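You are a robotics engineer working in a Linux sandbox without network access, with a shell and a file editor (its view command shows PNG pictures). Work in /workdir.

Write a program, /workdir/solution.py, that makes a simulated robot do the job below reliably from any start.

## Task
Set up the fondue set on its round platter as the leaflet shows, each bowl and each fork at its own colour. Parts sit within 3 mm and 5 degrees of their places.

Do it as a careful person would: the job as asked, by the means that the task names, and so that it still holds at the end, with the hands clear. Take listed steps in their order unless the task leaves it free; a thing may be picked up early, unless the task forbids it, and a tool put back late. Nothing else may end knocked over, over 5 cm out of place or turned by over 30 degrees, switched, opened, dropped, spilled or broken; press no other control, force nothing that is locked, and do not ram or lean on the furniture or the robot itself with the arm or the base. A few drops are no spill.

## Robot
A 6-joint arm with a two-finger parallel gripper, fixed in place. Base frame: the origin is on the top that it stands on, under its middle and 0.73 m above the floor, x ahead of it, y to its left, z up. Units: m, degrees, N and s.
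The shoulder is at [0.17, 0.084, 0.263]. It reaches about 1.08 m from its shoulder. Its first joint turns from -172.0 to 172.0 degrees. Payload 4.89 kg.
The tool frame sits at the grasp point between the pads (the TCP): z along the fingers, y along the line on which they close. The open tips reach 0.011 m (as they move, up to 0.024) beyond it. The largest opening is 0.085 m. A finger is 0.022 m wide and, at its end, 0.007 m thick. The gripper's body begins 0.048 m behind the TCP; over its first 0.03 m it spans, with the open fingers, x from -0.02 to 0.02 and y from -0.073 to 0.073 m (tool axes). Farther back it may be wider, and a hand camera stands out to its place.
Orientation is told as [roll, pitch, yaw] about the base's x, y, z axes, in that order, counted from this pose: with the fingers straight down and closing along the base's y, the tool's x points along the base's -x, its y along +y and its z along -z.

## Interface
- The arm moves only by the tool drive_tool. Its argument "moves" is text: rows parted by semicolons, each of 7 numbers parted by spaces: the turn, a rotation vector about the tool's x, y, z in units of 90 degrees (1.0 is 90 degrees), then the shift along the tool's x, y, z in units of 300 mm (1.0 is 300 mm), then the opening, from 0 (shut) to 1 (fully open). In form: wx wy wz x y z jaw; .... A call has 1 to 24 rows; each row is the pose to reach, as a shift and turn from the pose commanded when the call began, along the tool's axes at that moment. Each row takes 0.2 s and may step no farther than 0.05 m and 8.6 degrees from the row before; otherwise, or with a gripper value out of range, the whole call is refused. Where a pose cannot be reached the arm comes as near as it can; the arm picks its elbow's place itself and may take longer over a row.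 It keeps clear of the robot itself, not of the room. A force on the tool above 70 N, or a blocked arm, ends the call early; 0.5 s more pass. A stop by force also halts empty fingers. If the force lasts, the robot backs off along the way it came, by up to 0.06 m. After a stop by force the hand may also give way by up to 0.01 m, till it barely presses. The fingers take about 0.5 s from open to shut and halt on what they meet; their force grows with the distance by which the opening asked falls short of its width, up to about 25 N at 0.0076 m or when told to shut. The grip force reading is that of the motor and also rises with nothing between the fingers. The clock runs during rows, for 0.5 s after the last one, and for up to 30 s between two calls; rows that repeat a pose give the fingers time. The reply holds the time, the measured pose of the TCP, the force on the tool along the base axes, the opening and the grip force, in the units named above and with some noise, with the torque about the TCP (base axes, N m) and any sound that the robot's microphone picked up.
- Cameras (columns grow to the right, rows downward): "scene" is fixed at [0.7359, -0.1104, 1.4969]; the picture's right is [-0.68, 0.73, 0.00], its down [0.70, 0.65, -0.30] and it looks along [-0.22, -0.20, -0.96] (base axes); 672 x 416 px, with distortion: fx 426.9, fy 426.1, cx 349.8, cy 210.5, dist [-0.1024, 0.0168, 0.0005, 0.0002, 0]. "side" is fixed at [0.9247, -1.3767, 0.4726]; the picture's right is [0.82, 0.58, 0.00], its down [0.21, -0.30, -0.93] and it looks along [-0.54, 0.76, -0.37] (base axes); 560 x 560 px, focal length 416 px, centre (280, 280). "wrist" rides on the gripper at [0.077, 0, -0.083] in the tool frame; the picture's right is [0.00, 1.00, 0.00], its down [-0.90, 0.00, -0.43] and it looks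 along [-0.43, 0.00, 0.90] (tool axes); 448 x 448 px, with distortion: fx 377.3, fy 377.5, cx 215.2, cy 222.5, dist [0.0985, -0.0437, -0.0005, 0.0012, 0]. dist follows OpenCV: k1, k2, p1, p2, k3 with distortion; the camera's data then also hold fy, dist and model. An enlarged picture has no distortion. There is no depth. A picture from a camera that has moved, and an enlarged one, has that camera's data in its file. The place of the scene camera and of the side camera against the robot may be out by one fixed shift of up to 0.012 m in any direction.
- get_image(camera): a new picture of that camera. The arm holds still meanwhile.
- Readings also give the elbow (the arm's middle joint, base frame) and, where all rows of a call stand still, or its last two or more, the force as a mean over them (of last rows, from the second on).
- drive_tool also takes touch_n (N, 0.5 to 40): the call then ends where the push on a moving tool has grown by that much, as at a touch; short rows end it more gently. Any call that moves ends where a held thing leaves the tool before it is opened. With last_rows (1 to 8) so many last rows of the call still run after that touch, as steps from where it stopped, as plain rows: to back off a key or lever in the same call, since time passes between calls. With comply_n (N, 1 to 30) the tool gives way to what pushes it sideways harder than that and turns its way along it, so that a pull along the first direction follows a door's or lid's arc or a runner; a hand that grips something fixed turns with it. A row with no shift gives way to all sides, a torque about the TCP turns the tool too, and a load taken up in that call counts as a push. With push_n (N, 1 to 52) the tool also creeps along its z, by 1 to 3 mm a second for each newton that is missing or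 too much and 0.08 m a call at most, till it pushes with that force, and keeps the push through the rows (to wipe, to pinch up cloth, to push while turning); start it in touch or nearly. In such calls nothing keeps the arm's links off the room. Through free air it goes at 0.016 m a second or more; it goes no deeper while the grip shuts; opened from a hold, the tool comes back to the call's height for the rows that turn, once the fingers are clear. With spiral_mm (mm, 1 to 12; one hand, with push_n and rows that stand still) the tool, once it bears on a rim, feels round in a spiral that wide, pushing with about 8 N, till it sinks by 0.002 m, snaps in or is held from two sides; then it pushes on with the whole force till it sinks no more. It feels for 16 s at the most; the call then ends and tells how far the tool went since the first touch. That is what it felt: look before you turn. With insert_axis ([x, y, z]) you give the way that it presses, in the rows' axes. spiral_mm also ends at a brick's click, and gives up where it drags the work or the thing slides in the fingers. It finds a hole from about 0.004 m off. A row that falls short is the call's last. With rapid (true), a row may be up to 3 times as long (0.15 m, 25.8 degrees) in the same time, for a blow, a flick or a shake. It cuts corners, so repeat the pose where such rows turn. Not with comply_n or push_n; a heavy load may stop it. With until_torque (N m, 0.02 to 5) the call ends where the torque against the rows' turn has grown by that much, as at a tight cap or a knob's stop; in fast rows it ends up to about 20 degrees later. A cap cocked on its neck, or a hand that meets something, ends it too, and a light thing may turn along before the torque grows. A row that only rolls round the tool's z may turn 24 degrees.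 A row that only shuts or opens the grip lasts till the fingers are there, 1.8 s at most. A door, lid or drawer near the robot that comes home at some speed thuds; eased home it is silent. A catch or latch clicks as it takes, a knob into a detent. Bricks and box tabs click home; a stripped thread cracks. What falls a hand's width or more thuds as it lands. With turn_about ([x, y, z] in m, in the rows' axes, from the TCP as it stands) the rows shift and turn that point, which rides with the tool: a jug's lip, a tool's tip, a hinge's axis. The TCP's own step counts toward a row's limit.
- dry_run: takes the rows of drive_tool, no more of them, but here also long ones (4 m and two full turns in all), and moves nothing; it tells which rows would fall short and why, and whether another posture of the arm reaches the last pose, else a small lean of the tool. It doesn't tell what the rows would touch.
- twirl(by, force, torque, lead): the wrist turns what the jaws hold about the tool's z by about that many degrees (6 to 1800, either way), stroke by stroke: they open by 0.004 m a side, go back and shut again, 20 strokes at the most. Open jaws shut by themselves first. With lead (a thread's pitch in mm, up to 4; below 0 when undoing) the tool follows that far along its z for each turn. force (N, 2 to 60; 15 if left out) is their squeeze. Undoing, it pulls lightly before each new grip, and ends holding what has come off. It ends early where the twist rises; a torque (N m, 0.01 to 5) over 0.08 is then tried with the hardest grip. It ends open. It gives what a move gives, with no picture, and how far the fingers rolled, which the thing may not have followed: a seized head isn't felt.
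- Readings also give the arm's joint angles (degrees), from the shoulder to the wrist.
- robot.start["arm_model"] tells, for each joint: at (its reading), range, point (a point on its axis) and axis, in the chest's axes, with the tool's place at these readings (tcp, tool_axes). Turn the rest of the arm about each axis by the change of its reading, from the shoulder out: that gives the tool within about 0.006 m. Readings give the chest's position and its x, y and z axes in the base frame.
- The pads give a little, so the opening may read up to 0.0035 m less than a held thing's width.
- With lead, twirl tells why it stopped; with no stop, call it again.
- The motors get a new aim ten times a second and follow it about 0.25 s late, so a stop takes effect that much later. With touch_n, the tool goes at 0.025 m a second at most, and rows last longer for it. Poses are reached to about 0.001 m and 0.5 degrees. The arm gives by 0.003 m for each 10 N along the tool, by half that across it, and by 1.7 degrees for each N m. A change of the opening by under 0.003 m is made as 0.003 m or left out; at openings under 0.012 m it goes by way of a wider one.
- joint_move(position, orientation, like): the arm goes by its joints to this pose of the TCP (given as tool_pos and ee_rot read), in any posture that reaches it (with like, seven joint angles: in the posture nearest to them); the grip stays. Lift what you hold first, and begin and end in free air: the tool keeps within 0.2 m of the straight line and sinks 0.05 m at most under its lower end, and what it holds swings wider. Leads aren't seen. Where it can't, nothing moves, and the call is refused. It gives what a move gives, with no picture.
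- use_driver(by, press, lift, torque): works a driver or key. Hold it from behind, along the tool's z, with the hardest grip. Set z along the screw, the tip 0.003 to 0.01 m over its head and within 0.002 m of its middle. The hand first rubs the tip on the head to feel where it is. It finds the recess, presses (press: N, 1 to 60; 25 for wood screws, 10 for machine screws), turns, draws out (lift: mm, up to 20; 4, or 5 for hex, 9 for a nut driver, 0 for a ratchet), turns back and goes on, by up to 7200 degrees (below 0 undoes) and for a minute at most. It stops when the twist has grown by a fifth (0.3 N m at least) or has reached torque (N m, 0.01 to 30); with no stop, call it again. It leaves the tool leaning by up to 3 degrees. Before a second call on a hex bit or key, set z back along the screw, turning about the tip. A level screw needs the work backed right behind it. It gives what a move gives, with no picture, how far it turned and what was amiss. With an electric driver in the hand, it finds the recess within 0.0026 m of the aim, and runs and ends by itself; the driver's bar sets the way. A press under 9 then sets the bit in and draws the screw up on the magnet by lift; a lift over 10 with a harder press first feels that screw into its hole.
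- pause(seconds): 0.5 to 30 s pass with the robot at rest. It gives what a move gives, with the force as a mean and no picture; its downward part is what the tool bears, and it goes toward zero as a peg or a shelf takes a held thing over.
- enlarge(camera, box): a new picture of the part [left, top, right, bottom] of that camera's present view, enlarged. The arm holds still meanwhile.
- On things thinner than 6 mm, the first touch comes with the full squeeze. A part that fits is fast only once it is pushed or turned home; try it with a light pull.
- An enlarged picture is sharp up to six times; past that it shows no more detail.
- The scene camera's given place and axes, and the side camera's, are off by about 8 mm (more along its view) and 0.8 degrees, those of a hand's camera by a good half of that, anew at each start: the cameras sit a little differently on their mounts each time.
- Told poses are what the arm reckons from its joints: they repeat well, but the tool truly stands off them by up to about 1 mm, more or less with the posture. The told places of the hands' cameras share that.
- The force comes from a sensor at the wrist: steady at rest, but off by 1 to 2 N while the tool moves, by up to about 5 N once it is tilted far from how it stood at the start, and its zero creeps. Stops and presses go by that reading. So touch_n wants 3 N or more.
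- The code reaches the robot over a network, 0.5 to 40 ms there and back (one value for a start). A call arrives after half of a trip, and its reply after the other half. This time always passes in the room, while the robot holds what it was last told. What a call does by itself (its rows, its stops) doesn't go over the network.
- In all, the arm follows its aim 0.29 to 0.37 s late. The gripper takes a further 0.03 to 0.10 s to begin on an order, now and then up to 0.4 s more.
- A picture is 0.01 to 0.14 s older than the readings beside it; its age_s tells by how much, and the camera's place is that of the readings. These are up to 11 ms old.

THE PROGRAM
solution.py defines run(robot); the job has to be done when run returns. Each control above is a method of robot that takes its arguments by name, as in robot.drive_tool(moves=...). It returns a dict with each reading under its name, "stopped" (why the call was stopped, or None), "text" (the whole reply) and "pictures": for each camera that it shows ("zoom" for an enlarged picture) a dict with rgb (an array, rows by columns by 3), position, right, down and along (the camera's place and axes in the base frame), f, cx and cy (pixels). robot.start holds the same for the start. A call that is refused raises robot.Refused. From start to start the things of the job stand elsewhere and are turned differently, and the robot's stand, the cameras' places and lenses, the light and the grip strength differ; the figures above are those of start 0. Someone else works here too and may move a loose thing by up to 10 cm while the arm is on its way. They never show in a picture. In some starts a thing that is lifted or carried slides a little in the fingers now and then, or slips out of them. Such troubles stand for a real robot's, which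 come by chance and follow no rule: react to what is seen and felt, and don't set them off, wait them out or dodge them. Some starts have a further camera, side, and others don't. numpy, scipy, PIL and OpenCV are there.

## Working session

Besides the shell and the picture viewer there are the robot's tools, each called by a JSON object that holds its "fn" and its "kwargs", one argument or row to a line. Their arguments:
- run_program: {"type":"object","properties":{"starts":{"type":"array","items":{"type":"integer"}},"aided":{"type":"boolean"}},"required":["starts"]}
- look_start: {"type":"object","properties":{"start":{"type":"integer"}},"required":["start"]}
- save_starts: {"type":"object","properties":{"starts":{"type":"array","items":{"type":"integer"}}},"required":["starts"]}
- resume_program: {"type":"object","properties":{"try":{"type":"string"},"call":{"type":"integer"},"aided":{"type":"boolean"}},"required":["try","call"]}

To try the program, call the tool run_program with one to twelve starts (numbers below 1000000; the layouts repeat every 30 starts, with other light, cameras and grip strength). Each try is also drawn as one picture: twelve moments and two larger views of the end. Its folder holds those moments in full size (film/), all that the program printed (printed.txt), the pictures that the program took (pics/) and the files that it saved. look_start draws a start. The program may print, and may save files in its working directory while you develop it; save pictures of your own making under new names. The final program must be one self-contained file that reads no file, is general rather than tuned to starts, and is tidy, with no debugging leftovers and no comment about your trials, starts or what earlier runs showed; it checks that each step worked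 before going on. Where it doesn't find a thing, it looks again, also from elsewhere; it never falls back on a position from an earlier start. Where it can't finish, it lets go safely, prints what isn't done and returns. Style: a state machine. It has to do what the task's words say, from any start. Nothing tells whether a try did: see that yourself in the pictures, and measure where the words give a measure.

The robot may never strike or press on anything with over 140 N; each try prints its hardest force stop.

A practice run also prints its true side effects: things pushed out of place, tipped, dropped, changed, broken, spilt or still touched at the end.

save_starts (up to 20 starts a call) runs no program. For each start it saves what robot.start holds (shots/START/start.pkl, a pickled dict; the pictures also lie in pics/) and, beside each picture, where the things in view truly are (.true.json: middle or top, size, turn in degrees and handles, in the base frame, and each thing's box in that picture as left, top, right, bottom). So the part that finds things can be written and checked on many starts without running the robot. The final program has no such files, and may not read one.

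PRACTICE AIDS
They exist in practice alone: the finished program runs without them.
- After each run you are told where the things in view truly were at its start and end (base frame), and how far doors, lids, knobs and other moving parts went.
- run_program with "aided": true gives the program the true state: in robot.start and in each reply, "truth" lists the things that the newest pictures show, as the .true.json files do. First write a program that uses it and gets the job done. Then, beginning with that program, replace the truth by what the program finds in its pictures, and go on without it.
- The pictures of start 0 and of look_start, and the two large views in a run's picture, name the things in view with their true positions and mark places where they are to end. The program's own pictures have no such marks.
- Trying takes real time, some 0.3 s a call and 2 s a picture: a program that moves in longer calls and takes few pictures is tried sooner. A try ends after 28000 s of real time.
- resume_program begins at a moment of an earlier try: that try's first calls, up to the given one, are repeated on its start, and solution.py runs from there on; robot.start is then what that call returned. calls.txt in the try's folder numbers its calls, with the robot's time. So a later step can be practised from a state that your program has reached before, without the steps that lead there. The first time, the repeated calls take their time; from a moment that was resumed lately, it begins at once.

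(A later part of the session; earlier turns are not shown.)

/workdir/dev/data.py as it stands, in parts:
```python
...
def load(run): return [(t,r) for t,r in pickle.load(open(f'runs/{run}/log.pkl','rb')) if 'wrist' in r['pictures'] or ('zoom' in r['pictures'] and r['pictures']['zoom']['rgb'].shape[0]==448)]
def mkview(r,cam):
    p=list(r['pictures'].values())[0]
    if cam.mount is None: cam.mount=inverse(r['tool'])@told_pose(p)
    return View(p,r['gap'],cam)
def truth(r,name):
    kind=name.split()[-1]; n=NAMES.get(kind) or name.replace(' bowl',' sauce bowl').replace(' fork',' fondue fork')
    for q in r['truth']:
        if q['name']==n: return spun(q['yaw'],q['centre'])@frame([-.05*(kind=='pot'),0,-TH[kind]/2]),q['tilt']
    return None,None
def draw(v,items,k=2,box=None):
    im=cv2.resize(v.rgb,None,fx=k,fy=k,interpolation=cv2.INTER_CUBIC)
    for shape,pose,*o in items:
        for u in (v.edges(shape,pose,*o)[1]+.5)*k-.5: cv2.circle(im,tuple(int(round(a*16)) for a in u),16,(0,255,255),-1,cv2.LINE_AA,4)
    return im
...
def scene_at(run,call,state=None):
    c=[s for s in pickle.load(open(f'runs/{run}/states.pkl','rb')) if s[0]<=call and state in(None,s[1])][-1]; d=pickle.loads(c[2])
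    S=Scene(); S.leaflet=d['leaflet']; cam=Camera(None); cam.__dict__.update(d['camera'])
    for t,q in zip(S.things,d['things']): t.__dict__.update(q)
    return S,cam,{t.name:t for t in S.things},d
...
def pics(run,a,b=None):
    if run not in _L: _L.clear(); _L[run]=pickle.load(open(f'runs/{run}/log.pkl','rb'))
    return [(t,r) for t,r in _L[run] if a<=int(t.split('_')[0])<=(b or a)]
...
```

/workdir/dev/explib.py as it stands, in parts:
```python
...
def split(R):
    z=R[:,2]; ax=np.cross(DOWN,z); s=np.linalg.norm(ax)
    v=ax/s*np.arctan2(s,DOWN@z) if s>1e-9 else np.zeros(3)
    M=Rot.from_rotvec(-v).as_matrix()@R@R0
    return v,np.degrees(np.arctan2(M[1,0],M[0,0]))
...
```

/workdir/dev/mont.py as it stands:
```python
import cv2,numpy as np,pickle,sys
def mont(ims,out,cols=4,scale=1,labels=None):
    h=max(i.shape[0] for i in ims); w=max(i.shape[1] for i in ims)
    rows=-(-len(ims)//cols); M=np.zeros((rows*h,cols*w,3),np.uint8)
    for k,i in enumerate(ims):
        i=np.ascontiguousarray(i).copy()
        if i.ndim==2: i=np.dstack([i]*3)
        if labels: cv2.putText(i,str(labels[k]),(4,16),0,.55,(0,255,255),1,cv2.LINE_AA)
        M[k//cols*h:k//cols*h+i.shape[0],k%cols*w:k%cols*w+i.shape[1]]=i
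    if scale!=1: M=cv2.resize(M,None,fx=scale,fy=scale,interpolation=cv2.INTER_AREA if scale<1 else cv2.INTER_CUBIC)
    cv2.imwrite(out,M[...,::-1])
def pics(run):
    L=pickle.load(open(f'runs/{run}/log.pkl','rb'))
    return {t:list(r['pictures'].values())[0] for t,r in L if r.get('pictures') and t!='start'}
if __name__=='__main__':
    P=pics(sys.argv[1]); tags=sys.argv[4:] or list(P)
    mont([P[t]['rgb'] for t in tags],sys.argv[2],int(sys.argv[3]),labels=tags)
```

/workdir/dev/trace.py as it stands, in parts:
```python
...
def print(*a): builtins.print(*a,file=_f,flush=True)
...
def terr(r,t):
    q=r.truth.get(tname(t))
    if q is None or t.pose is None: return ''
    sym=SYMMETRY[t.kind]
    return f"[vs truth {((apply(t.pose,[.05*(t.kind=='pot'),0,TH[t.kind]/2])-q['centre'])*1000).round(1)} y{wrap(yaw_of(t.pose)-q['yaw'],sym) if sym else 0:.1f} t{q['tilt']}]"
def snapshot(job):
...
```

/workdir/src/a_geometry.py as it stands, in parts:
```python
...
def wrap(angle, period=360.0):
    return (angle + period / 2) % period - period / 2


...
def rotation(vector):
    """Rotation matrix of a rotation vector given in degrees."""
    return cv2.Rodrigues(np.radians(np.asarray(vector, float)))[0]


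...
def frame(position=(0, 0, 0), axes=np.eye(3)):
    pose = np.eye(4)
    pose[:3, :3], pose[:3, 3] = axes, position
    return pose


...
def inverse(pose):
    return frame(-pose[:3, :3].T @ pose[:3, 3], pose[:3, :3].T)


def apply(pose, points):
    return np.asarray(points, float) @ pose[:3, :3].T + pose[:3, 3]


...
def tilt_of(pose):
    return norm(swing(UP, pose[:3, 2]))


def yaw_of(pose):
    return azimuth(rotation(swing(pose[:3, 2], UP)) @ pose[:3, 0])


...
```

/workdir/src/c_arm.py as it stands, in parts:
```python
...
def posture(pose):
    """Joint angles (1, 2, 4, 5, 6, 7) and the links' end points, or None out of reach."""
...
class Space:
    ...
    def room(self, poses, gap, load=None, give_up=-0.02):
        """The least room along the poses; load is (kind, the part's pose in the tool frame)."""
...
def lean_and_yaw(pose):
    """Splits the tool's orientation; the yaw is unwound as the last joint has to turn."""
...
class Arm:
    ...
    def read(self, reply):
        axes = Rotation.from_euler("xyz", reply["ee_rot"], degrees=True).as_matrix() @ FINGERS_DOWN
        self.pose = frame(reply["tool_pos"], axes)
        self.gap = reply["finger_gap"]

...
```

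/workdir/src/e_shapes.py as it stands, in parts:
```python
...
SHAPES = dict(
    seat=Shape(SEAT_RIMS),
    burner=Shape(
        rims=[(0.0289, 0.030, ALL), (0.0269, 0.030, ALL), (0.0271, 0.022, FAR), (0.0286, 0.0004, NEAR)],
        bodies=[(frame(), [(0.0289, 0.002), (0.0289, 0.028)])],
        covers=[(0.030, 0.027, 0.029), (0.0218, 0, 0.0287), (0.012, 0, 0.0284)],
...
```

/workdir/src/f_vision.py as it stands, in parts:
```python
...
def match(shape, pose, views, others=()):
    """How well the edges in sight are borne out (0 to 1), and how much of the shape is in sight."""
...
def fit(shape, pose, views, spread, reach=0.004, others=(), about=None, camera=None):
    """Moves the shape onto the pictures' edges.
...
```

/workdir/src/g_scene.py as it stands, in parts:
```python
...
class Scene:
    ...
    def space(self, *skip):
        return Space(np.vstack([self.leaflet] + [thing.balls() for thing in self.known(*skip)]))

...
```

```bash
cd /workdir; for s in 60 64 67; do grep " pot \| stand \[" runs/021_start$s/trace.txt | grep -v "CHOOSE\|RELEASE\|SURVEY" | cut -c1-170; echo; done
cat > tmp/v3.py <<'EOF'
exec(open('dev/data.py').read())
import pickle
for run,call in (('021_start60',555),('021_start64',682),('021_start67',578),('021_start67',582),('021_start67',566)):
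    S,cam,N,d=scene_at(run,call); a=d['aim']; p=posture(a)
    print(run,call,a[:3,3],lean_and_yaw(a),p and p[0], S.space().room([a],.027))
EOF
python3 tmp/v3.py; sed -n '553,558p' runs/021_start60/calls.txt | cut -c1-300
```

```text
 266 APPROACH  cpu 0.8 stand [ 418.2 -747.8    8. ] t0.0 gap 34.3 [vs truth [ 1.2  1.2 -0. ] y0.4 t0] lean [-0. -0.] yaw -36
 273 GRASP     cpu 0.1 stand [ 418.2 -747.9    7.8] t0.0 gap 14.8 [vs truth [ 0.2  0.1 -0.2] y0.5 t0]
 277 LIFT      cpu 0.1 stand [ 418.  -747.4   52.3] t0.5 gap 14.8 [vs truth [0.4 0.6 0.3] y0.4 t1]
 279 CARRY     cpu 0.4 stand [ 289.1 -479.   102.1] t0.1 gap 14.8 [vs truth [0.  1.  0.1] y0.3 t1] lean [-0. -1.] yaw -45
 282 LOWER     cpu 0.4 stand [ 288.7 -478.6   22.7] t0.2 gap 14.8 [vs truth [0.6 1.2 0.7] y0.2 t0] err [0.3 0.6 0.2 0.1] placed False
 289 CHECK     cpu 0.4 stand [ 289.1 -478.7   22.8] t0.0 gap 34.3 [vs truth [1.1 1.3 0.8] y-0.3 t0] err [0.  0.8 0.  0.5] placed True
 293 APPROACH  cpu 0.6 pot [ 190.2 -831.     5.1] t5.6 gap 26.5 [vs truth [ 0.4 -0.5 -3. ] y1.5 t8] lean [-0. -8.] yaw -67
 300 GRASP     cpu 0.1 pot [ 190.  -831.4    5.4] t5.6 gap 5.1 [vs truth [-4.  -4.5 -4.2] y-1.7 t13]
 304 LIFT      cpu 0.1 pot [ 191.4 -831.    47.8] t6.2 gap 5.1 [vs truth [-3.7 -4.1 -9.3] y-2.8 t14]
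 306 CARRY     cpu 0.3 pot [ 290.1 -480.9  184.8] t1.3 gap 5.1 [vs truth [ 7.1  1.7 -7.6] y-2.0 t7] lean [ 1. -1.] yaw 92
 309 LOWER     cpu 0.4 pot [ 289.2 -479.9  101.4] t0.3 gap 5.1 [vs truth [ 7.9  1.8 -7.3] y-1.7 t6] err [0.6 1.1 0.3 0.1] placed False
 316 CHECK     cpu 0.5 pot [ 290.8 -480.5  103.2] t0.0 gap 26.1 [vs truth [5.8 0.4 0.7] y-4.7 t0] err [2.4 0.7 0.  1.1] placed False
 320 APPROACH  cpu 0.9 pot [ 290.4 -480.9  102.8] t0.0 gap 26.1 [vs truth [ 5.8 -0.2  0.3] y-5.2 t0] lean [0. 0.] yaw -44
GRASP: the fingers did not shut on the pot as they should
 327 GRASP     cpu 0.2 pot [ 285.5 -480.7  102. ] t2.8 gap 8.2 [vs truth [ 1.9 -0.8 -3. ] y-5.2 t0]
 331 RECOVER   cpu 0.0 pot [ 285.5 -480.7  102. ] t2.8 gap 26.5 [vs truth [ 1.9 -0.8 -2. ] y-5.2 t0]
 351 APPROACH  cpu 1.0 pot [ 286.9 -479.5  101.4] t2.9 gap 26.5 [vs truth [-0.6  2.4 -2.5] y-0.1 t0] lean [0. 0.] yaw -39
 358 GRASP     cpu 0.2 pot [ 286.7 -479.2  101.9] t2.7 gap 5.5 [vs truth [-2.   1.7 -1.8] y0.9 t0]
 362 LIFT      cpu 0.1 pot [ 285.6 -480.   143.6] t4.8 gap 6.2 [vs truth [-1.5  3.7 -2. ] y0.6 t3]
 364 CARRY     cpu 0.3 pot [ 290.4 -478.9  182.5] t0.3 gap 6.2 [vs truth [-1.6  3.4 -3. ] y0.8 t3] lean [ 1. -2.] yaw -44
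 367 LOWER     cpu 0.4 pot [ 288.  -478.1  104.1] t0.2 gap 5.9 [vs truth [-1.   3.2 -3.4] y1.1 t3] err [1.2 1.6 0.2 0. ] placed False
 374 CHECK     cpu 0.5 pot [ 289.5 -478.7  103.2] t0.0 gap 26.1 [vs truth [1.8 2.8 0.7] y0.1 t0] err [0.3 0.8 0.  2.1] placed True

 353 APPROACH  cpu 0.7 stand [ 488.3 -718.5    3. ] t5.2 gap 34.0 [vs truth [-0.7 -0.7 -0.2] y-0.3 t5] lean [-1.  5.] yaw -32
 360 GRASP     cpu 0.1 stand [ 486.3 -717.4    4.7] t6.2 gap 13.7 [vs truth [-2.   1.   1.4] y0.8 t5]
 364 LIFT      cpu 0.1 stand [ 486.7 -717.5   48.9] t6.1 gap 13.7 [vs truth [-1.8 -0.4  1.7] y1.0 t5]
 366 CARRY     cpu 0.4 stand [ 296.2 -476.6  101.7] t0.3 gap 13.7 [vs truth [-2.6 -1.5  1.7] y0.3 t1] lean [-0. -1.] yaw -3
 369 LOWER     cpu 0.4 stand [ 296.7 -476.6   23.4] t0.4 gap 13.7 [vs truth [-2.  -0.6  1.4] y0.7 t0] err [0.2 1.4 0.4 0.3] placed False
 376 CHECK     cpu 0.5 stand [ 297.9 -477.    22. ] t0.0 gap 34.0 [vs truth [-0.1 -0.9  0. ] y0.2 t0] err [0.5 0.4 0.  0.1] placed True
 380 APPROACH  cpu 0.6 pot [ 235.9 -798.8    7.9] t0.0 gap 25.9 [vs truth [-2.1 -0.7 -0.6] y-0.3 t0] lean [-0. -0.] yaw -46
 387 GRASP     cpu 0.1 pot [ 230.7 -798.9    6.3] t2.9 gap 6.3 [vs truth [-9.1 -2.2 -2.7] y0.5 t8]
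 391 LIFT      cpu 0.1 pot [ 236.3 -802.9   48.2] t1.9 gap 6.3 [vs truth [-4.  -4.1 -7.7] y-2.0 t9]
 393 CARRY     cpu 0.3 pot [ 298.5 -478.3  182.9] t0.4 gap 6.3 [vs truth [-1.5  3.2 -9.4] y-1.6 t10] lean [-1. -1.] yaw -164
 396 LOWER     cpu 0.9 pot [ 297.5 -476.8   95.6] t0.7 gap 6.3 [vs truth [-1.4  4.7 -8.7] y-3.2 t10] err [0.7 6.9 0.7 0.6] placed False
 410 CHECK     cpu 0.5 pot [ 300.3 -490.1  108.4] t7.1 gap 25.9 [vs truth [ 0.6 -0.  -0.2] y-0.2 t7] err [8.3 5.7 7.1 1.5] placed False
 414 APPROACH  cpu 1.5 pot [ 296.4 -491.3  107.8] t7.6 gap 25.9 [vs truth [-0.9 -1.3 -2.3] y-1.1 t7] lean [-8.  2.] yaw -31
GRASP: the fingers did not shut on the pot as they should
 424 GRASP     cpu 0.1 pot [ 296.  -490.7  107.5] t7.7 gap 8.1 [vs truth [-1.4  0.3 -2.6] y-1.1 t7]
 428 RECOVER   cpu 0.0 pot [ 296.  -490.7  107.5] t7.7 gap 25.9 [vs truth [-1.4  0.3 -2.6] y-1.1 t7]
 448 APPROACH  cpu 1.5 pot [ 296.2 -492.   107.3] t8.3 gap 25.5 [vs truth [-1.  -0.7 -3.3] y-1.1 t7] lean [-8.  2.] yaw -31
GRASP: the fingers did not shut on the pot as they should
 458 GRASP     cpu 0.1 pot [ 295.6 -491.2  107.3] t8.1 gap 8.1 [vs truth [-1.7  0.1 -3.2] y-1.1 t7]
 462 RECOVER   cpu 0.0 pot [ 295.6 -491.2  107.3] t8.1 gap 25.9 [vs truth [-1.7  0.1 -3.2] y-1.1 t7]
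 474 APPROACH  cpu 0.9 pot [ 295.6 -490.7  105.9] t7.4 gap 25.9 [vs truth [-1.4  0.1 -4.1] y-0.9 t7] lean [-6.  0.] yaw -46
 481 GRASP     cpu 0.2 pot [ 295.4 -490.5  107.3] t7.5 gap 6.3 [vs truth [-2.8  1.5 -2.7] y0.0 t7]
 485 LIFT      cpu 0.1 pot [ 294.2 -492.6  149.5] t8.5 gap 7.0 [vs truth [-2.8  2.5 -0.7] y0.6 t9]
 487 CARRY     cpu 0.3 pot [ 297.7 -477.5  182.6] t0.3 gap 7.0 [vs truth [-1.8  2.1 -1.1] y-0.0 t3] lean [ 1. -1.] yaw -46
 490 LOWER     cpu 0.9 pot [ 297.8 -477.   104.3] t0.3 gap 6.7 [vs truth [-2.3  0.5 -3. ] y0.5 t3] err [0.3 1.8 0.3 0.4] placed False
 504 CHECK     cpu 0.4 pot [ 297.6 -477.2  103. ] t0.0 gap 26.3 [vs truth [1.  0.9 0.5] y0.3 t0] err [0.2 0.7 0.  3. ] placed True

 351 APPROACH  cpu 0.9 stand [ 371.9 -752.1    8.3] t0.0 gap 33.5 [vs truth [-0.1 -1.1  0.3] y-0.1 t0] lean [-0. -0.] yaw -44
 358 GRASP     cpu 0.1 stand [ 371.9 -751.7    8. ] t0.0 gap 14.8 [vs truth [0.9 0.3 0. ] y0.9 t0]
 362 LIFT      cpu 0.1 stand [ 371.4 -752.7   52.8] t0.1 gap 14.8 [vs truth [-0.6 -0.7 -0.2] y0.7 t0]
 364 CARRY     cpu 0.4 stand [ 269.3 -475.   101.9] t0.3 gap 14.8 [vs truth [-0.4 -0.  -0.1] y0.5 t0] lean [ 0. -0.] yaw -47
 367 LOWER     cpu 0.4 stand [ 268.1 -474.5   22.4] t0.1 gap 14.8 [vs truth [ 0.2 -0.6  0.4] y0.4 t0] err [0.4 0.4 0.1 0. ] placed False
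 374 CHECK     cpu 0.5 stand [ 268.4 -475.1   22.8] t0.0 gap 34.3 [vs truth [ 0.4 -0.1  0.8] y0.2 t0] err [0.5 0.7 0.  0.3] placed True
 378 APPROACH  cpu 0.5 pot [ 209.6 -860.3    7.3] t3.1 gap 26.5 [vs truth [-3.   2.2 -0.6] y-0.1 t0] lean [-0.  0.] yaw -59
 385 GRASP     cpu 0.1 pot [ 209.7 -860.2    7.1] t2.9 gap 5.1 [vs truth [-2.   0.5 -6. ] y-2.1 t5]
 389 LIFT      cpu 0.1 pot [ 211.2 -863.1   50.3] t1.5 gap 5.1 [vs truth [-2.7 -0.5 -9.9] y-1.1 t5]
 391 CARRY     cpu 0.3 pot [ 271.7 -471.8  185.1] t2.0 gap 5.1 [vs truth [-1.   2.1 -5.1] y-1.2 t7] lean [2. 1.] yaw -93
 394 LOWER     cpu 0.4 pot [ 268.4 -474.4  104.4] t0.2 gap 5.1 [vs truth [-0.   2.9 -2.1] y-1.2 t4] err [0.2 1.8 0.2 0.3] placed False
 401 CHECK     cpu 0.5 pot [ 267.8 -474.6  103.3] t0.0 gap 26.1 [vs truth [1.3 1.1 0.8] y0.6 t0] err [1.  0.8 0.  0.9] placed True

021_start60 555 [ 0.04 -0.67  0.39] (array([ -2.98, -13.78,   0.  ]), np.float64(-180.5510124024526)) [-108.69   21.72   72.68   92.77   76.     71.66] 0.10821732201059547
021_start64 682 [ 0.04 -0.67  0.39] (array([ -2.67, -14.48,   0.  ]), np.float64(-187.40319367999734)) [-108.79   21.9    72.3    92.01   75.44   78.34] 0.10302502938183869
021_start67 578 [ 0.45 -0.37  0.49] (array([33.06, 15.47, -0.  ]), np.float64(113.54300556065064)) None -1.0
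021_start67 582 [ 0.47 -0.4   0.55] (array([32.64, 15.48, -0.  ]), np.float64(113.45625896022337)) None -1.0
021_start67 566 [ 0.41 -0.28  0.31] (array([33.06, 15.47, -0.  ]), np.float64(113.54300556065064)) None -1.0
553 826.0 s get_image
554 832.7 s drive_tool
555 834.0 s drive_tool
556 835.4 s drive_tool
557 836.7 s drive_tool
558 838.2 s drive_tool
```

```bash
cd /workdir
cat > tmp/v4.py <<'EOF'
exec(open('dev/data.py').read())
ims=[]
for run,calls in (('021_start60',(300,305,319,363)),('021_start64',(387,392,398,486)),('021_start67',(385,390,396,404))):
  for c in calls:
    t,r=pics(run,c,c+4)[0]; S,cam,N,d=scene_at(run,int(t.split('_')[0])+2)
    v=mkview(r,cam); T,tilt=truth(r,'pot'); print(t,tilt)
    pose=v.tool@d['job']['in_hand'] if d['job']['in_hand'] is not None else N['pot'].pose
    ims.append(draw(v,[(SHAPES['pot'],pose)],k=1))
ims=[cv2.resize(i,(336,336)) for i in ims]
cv2.imwrite('tmp/m.png',np.vstack([np.hstack(ims[i:i+4]) for i in range(0,len(ims),4)])[...,::-1])
EOF
python3 tmp/v4.py
```

```text
300_pot_APPROACH 8
306_pot_LIFT 14
320_pot_CHECK 0
364_pot_LIFT 3
387_pot_APPROACH 0
393_pot_LIFT 9
398_pot_LOWER 10
487_pot_LIFT 9
385_pot_APPROACH 0
391_pot_LIFT 5
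396_pot_LOWER 5
405_pot_CHECK 0
```

View /workdir/tmp/m.png

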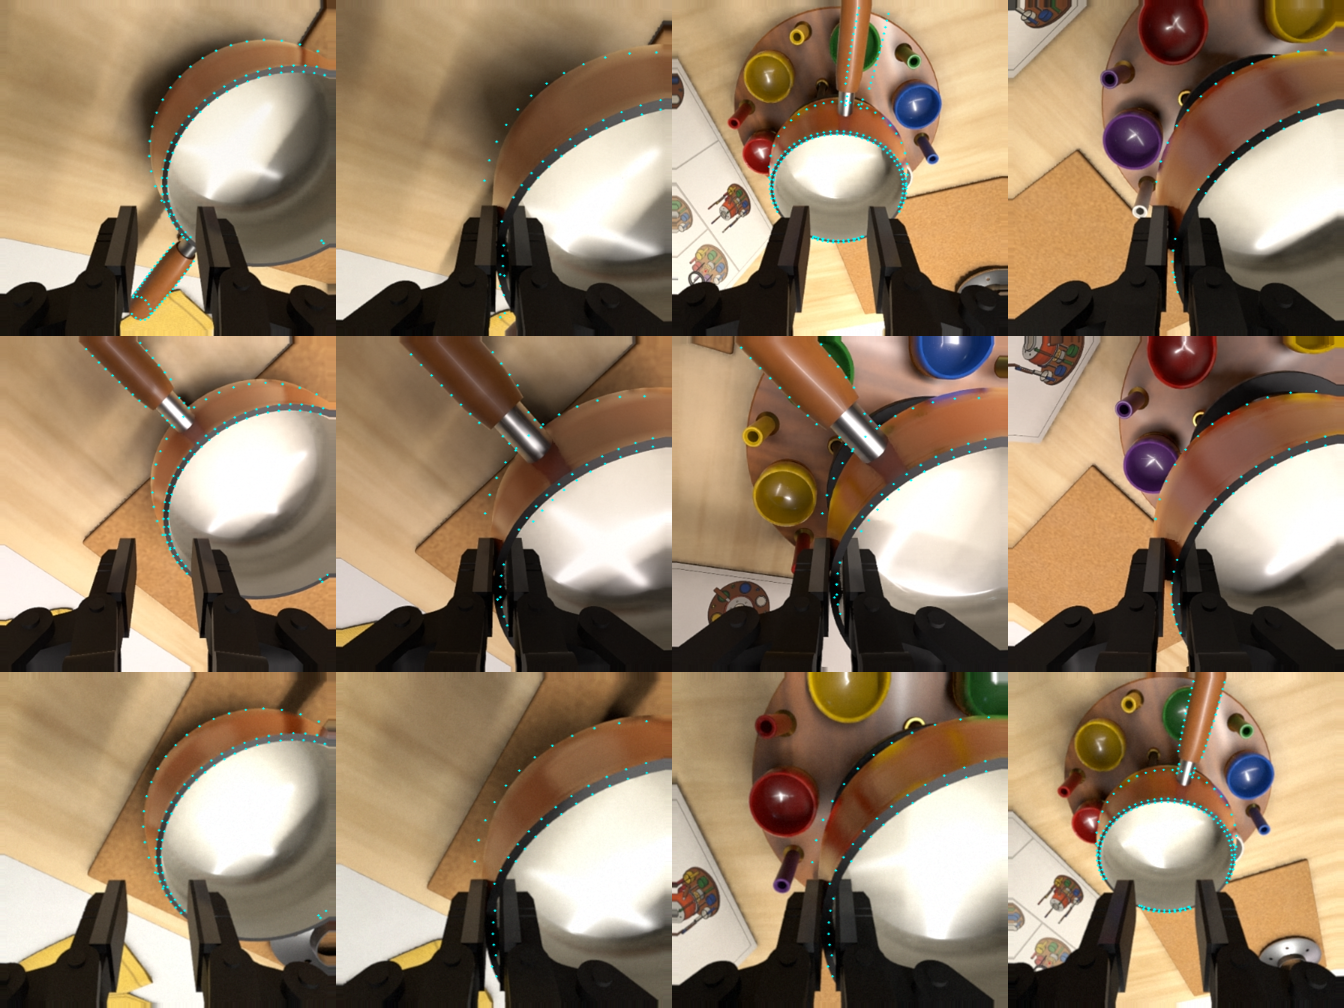

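```bash
cd /workdir; sed -i 's/-\.05\*(kind==.pot.)/-.048*(kind=="pot")/' dev/data.py; sed -i "s/\[.05\*(t.kind=='pot')/[.048*(t.kind=='pot')/" dev/trace.py
cat > tmp/v5.py <<'EOF'
exec(open('dev/data.py').read())
def err(r,pose):
    q=[q for q in r['truth'] if q['name']=='fondue pot'][0]
    return f"{(apply(pose,[.048,0,.0425])-q['centre'])*1000} y{wrap(yaw_of(pose)-q['yaw']):.1f} t{tilt_of(pose):.1f}/{q['tilt']}"
sh=SHAPES['pot']
for run in ('021_start60','021_start64','021_start67'):
  for t,r in pics(run,0,999):
    if not any(k in t for k in('pot_LIFT','pot_CARRY','pot_LOWER')): continue
    n=int(t.split('_')[0])
    L=[s for s in pickle.load(open(f'runs/{run}/states.pkl','rb')) if s[0]<n and s[1]=='LIFT'][-1]
    S,cam,N,d=scene_at(run,L[0],'LIFT'); v=mkview(r,cam); tool=v.tool
    p0=tool@d['job']['in_hand']; res=[]
    for roll in range(-12,13,3):
        g=tool@frame(axes=rotation([roll,0,0]))@inverse(tool)@p0
        p=fit(sh,g,[v],[.002,.002,.002,2,2,1.5],.0035,(),tool); res.append((match(sh,p,[v])[0],roll,p))
    b=max(res,key=lambda e:e[0])
    print(run[-2:],t,f"gap {r['gap']*1000:.1f}",np.array([e[0] for e in res]),b[1],err(r,b[2]))
EOF
python3 tmp/v5.py
```

```text
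60 306_pot_LIFT gap 5.1 [0.61 0.68 0.67 0.66 0.59 0.53 0.37 0.31 0.25] -9 [-0.02  3.14 -1.57] y-0.8 t12.8/14
60 307_pot_CARRY gap 5.1 [0.6  0.68 0.67 0.67 0.58 0.53 0.34 0.3  0.31] -9 [-0.01  3.13 -1.54] y-0.8 t12.8/14
60 309_pot_CARRY gap 5.1 [0.68 0.73 0.73 0.71 0.68 0.58 0.44 0.36 0.51] -6 [ 2.24 -2.15 -2.28] y-0.4 t5.2/7
60 311_pot_LOWER gap 5.1 [0.63 0.69 0.69 0.69 0.66 0.52 0.41 0.47 0.45] -3 [ 4.25 -0.87 -3.43] y-0.4 t2.5/6
60 314_pot_LOWER gap 5.1 [0.63 0.69 0.69 0.67 0.63 0.59 0.42 0.53 0.5 ] -9 [ 2.04 -2.41 -1.37] y0.1 t4.9/6
60 364_pot_LIFT gap 6.2 [0.42 0.48 0.56 0.73 0.83 0.83 0.83 0.77 0.71] 3 [-2.31  1.34 -2.93] y0.6 t5.3/3
60 365_pot_CARRY gap 6.2 [0.39 0.51 0.7  0.73 0.83 0.84 0.84 0.77 0.69] 3 [-2.27  1.26 -2.93] y0.6 t5.3/3
60 367_pot_CARRY gap 6.2 [0.31 0.53 0.67 0.67 0.76 0.72 0.69 0.69 0.55] 0 [-2.84  2.03 -1.15] y1.0 t0.8/3
60 369_pot_LOWER gap 6.2 [0.43 0.55 0.64 0.72 0.79 0.78 0.79 0.72 0.61] 6 [-2.38  0.12 -5.28] y1.0 t1.4/3
60 372_pot_LOWER gap 5.9 [0.44 0.48 0.63 0.69 0.79 0.8  0.81 0.75 0.67] 6 [-2.18  0.5  -4.97] y1.1 t1.2/3
64 393_pot_LIFT gap 6.3 [0.68 0.7  0.71 0.69 0.64 0.48 0.43 0.4  0.39] -6 [-2.95 -0.97 -0.14] y-0.3 t5.7/9
64 394_pot_CARRY gap 6.3 [0.68 0.7  0.7  0.69 0.64 0.48 0.43 0.42 0.4 ] -6 [-3.96 -0.96 -0.22] y-0.3 t5.7/9
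64 396_pot_CARRY gap 6.3 [0.72 0.73 0.74 0.72 0.66 0.55 0.44 0.38 0.39] -6 [ 0.44  1.28 -0.62] y-0.5 t6.6/10
64 398_pot_LOWER gap 6.3 [0.7  0.69 0.7  0.7  0.66 0.54 0.48 0.44 0.43] -6 [0.77 0.93 0.37] y-0.5 t7.3/10
64 401_pot_LOWER gap 6.3 [0.71 0.72 0.71 0.72 0.71 0.6  0.5  0.43 0.39] -9 [1.75 0.41 0.96] y0.5 t8.0/9
64 403_pot_LOWER gap 6.3 [0.71 0.73 0.73 0.72 0.71 0.58 0.48 0.48 0.44] -6 [ 0.56  1.43 -0.13] y-0.1 t6.6/9
64 405_pot_LOWER gap 6.3 [0.72 0.71 0.72 0.71 0.67 0.54 0.49 0.47 0.44] -6 [0.66 1.27 0.36] y-0.5 t6.9/10
64 408_pot_LOWER gap 6.3 [0.7  0.73 0.72 0.72 0.7  0.59 0.48 0.47 0.41] -9 [1.32 0.81 1.29] y-0.0 t8.4/10
64 487_pot_LIFT gap 7.0 [0.57 0.65 0.7  0.72 0.81 0.85 0.84 0.75 0.65] 3 [-4.1  -0.38 -2.12] y0.5 t9.8/9
64 488_pot_CARRY gap 7.0 [0.58 0.64 0.7  0.72 0.82 0.85 0.84 0.73 0.63] 3 [-4.09 -0.4  -2.13] y0.5 t9.8/9
64 490_pot_CARRY gap 7.0 [0.54 0.62 0.67 0.67 0.74 0.77 0.76 0.71 0.61] 3 [-3.07 -0.54 -2.59] y-0.1 t1.3/3
64 492_pot_LOWER gap 7.0 [0.56 0.62 0.65 0.69 0.78 0.8  0.81 0.74 0.63] 6 [-3.29 -1.41 -4.65] y0.4 t2.0/3
64 495_pot_LOWER gap 6.7 [0.56 0.62 0.69 0.72 0.8  0.83 0.83 0.76 0.67] 6 [-2.98 -1.38 -4.97] y0.0 t2.2/4
64 497_pot_LOWER gap 7.0 [0.53 0.63 0.62 0.69 0.75 0.8  0.81 0.75 0.66] 6 [-3.92 -1.39 -3.72] y0.0 t2.4/3
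64 499_pot_LOWER gap 7.0 [0.53 0.62 0.61 0.69 0.78 0.81 0.81 0.73 0.64] 3 [-3.28 -1.23 -2.76] y0.1 t0.8/3
64 502_pot_LOWER gap 6.7 [0.55 0.63 0.65 0.69 0.78 0.82 0.82 0.74 0.68] 6 [-3.68 -2.06 -4.28] y0.5 t1.1/3
67 391_pot_LIFT gap 5.1 [0.6  0.67 0.7  0.69 0.59 0.58 0.59 0.58 0.58] -6 [-1.69  1.58 -0.49] y-0.5 t3.4/5
67 392_pot_CARRY gap 5.1 [0.58 0.68 0.69 0.69 0.62 0.59 0.45 0.57 0.55] -6 [-1.6   1.56 -0.27] y-0.5 t3.4/5
67 394_pot_CARRY gap 5.1 [0.64 0.67 0.7  0.71 0.64 0.53 0.44 0.37 0.36] -3 [-0.93  1.16 -1.64] y-1.1 t3.7/7
67 396_pot_LOWER gap 5.1 [0.64 0.71 0.72 0.7  0.63 0.57 0.51 0.43 0.41] -6 [0.15 1.3  0.51] y-1.3 t2.9/5
67 399_pot_LOWER gap 5.1 [0.66 0.71 0.72 0.69 0.64 0.68 0.53 0.37 0.4 ] -6 [-0.01  1.95  0.85] y-1.3 t1.7/4
```

```bash
cd /workdir; ls runs/021_start60/film | head -30; cat > tmp/v6.py <<'EOF'
exec(open('dev/data.py').read())
for run,calls in (('021_start60',(553,555,560,570)),('021_start64',(680,682,690))):
  for call in calls:
    S,cam,N,d=scene_at(run,call); a=d['aim']; p=posture(a)
    print(run,call,a[:3,3]*1000,lean_and_yaw(a),p and p[0]); 
print(p[1])
EOF
python3 tmp/v6.py
```

```text
00_0s.png
01_28s.png
02_98s.png
03_124s.png
04_174s.png
05_218s.png
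06_301s.png
07_378s.png
08_529s.png
09_655s.png
10_850s.png
11_942s.png
021_start60 553 [ 213.73 -806.84  368.05] (array([0., 0., 0.]), np.float64(-6.875514630664256)) [-88.6   49.95  29.24  79.18  90.   -81.73]
021_start60 555 [  36.9 -669.3  390.2] (array([ -2.98, -13.78,   0.  ]), np.float64(-180.5510124024526)) [-108.69   21.72   72.68   92.77   76.     71.66]
021_start60 560 [  37.  -669.3  402.5] (array([ -2.95, -13.68,   0.  ]), np.float64(-180.44844436065222)) [-108.64   21.62   71.01   91.02   76.09   71.61]
021_start60 570 [  37.  -669.2  407.6] (array([ -2.95, -13.68,   0.  ]), np.float64(-180.44844436065225)) [-108.65   21.58   70.33   90.29   76.09   71.61]
021_start64 680 [ 228.94 -804.51  367.95] (array([0., 0., 0.]), np.float64(-5.926775013804715)) [-87.52  50.13  28.9   79.04  90.   -81.6 ]
021_start64 682 [  38.2 -669.1  390.8] (array([ -2.67, -14.48,   0.  ]), np.float64(-187.40319367999734)) [-108.79   21.9    72.3    92.01   75.44   78.34]
021_start64 690 [  38.6 -669.2  397.3] (array([ -2.77, -14.46,   0.  ]), np.float64(-187.41609338266346)) [-108.76   21.79   71.53   91.24   75.42   78.39]
[[[ 0.19 -0.04  0.26]
  [ 0.14 -0.19  0.66]]

 [[ 0.02 -0.15  0.66]
  [-0.11 -0.52  0.63]]

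 [[-0.11 -0.52  0.63]
  [ 0.01 -0.56  0.63]]

 [[ 0.01 -0.56  0.63]
  [-0.02 -0.66  0.63]]

 [[-0.02 -0.66  0.63]
  [ 0.01 -0.66  0.52]]]
```

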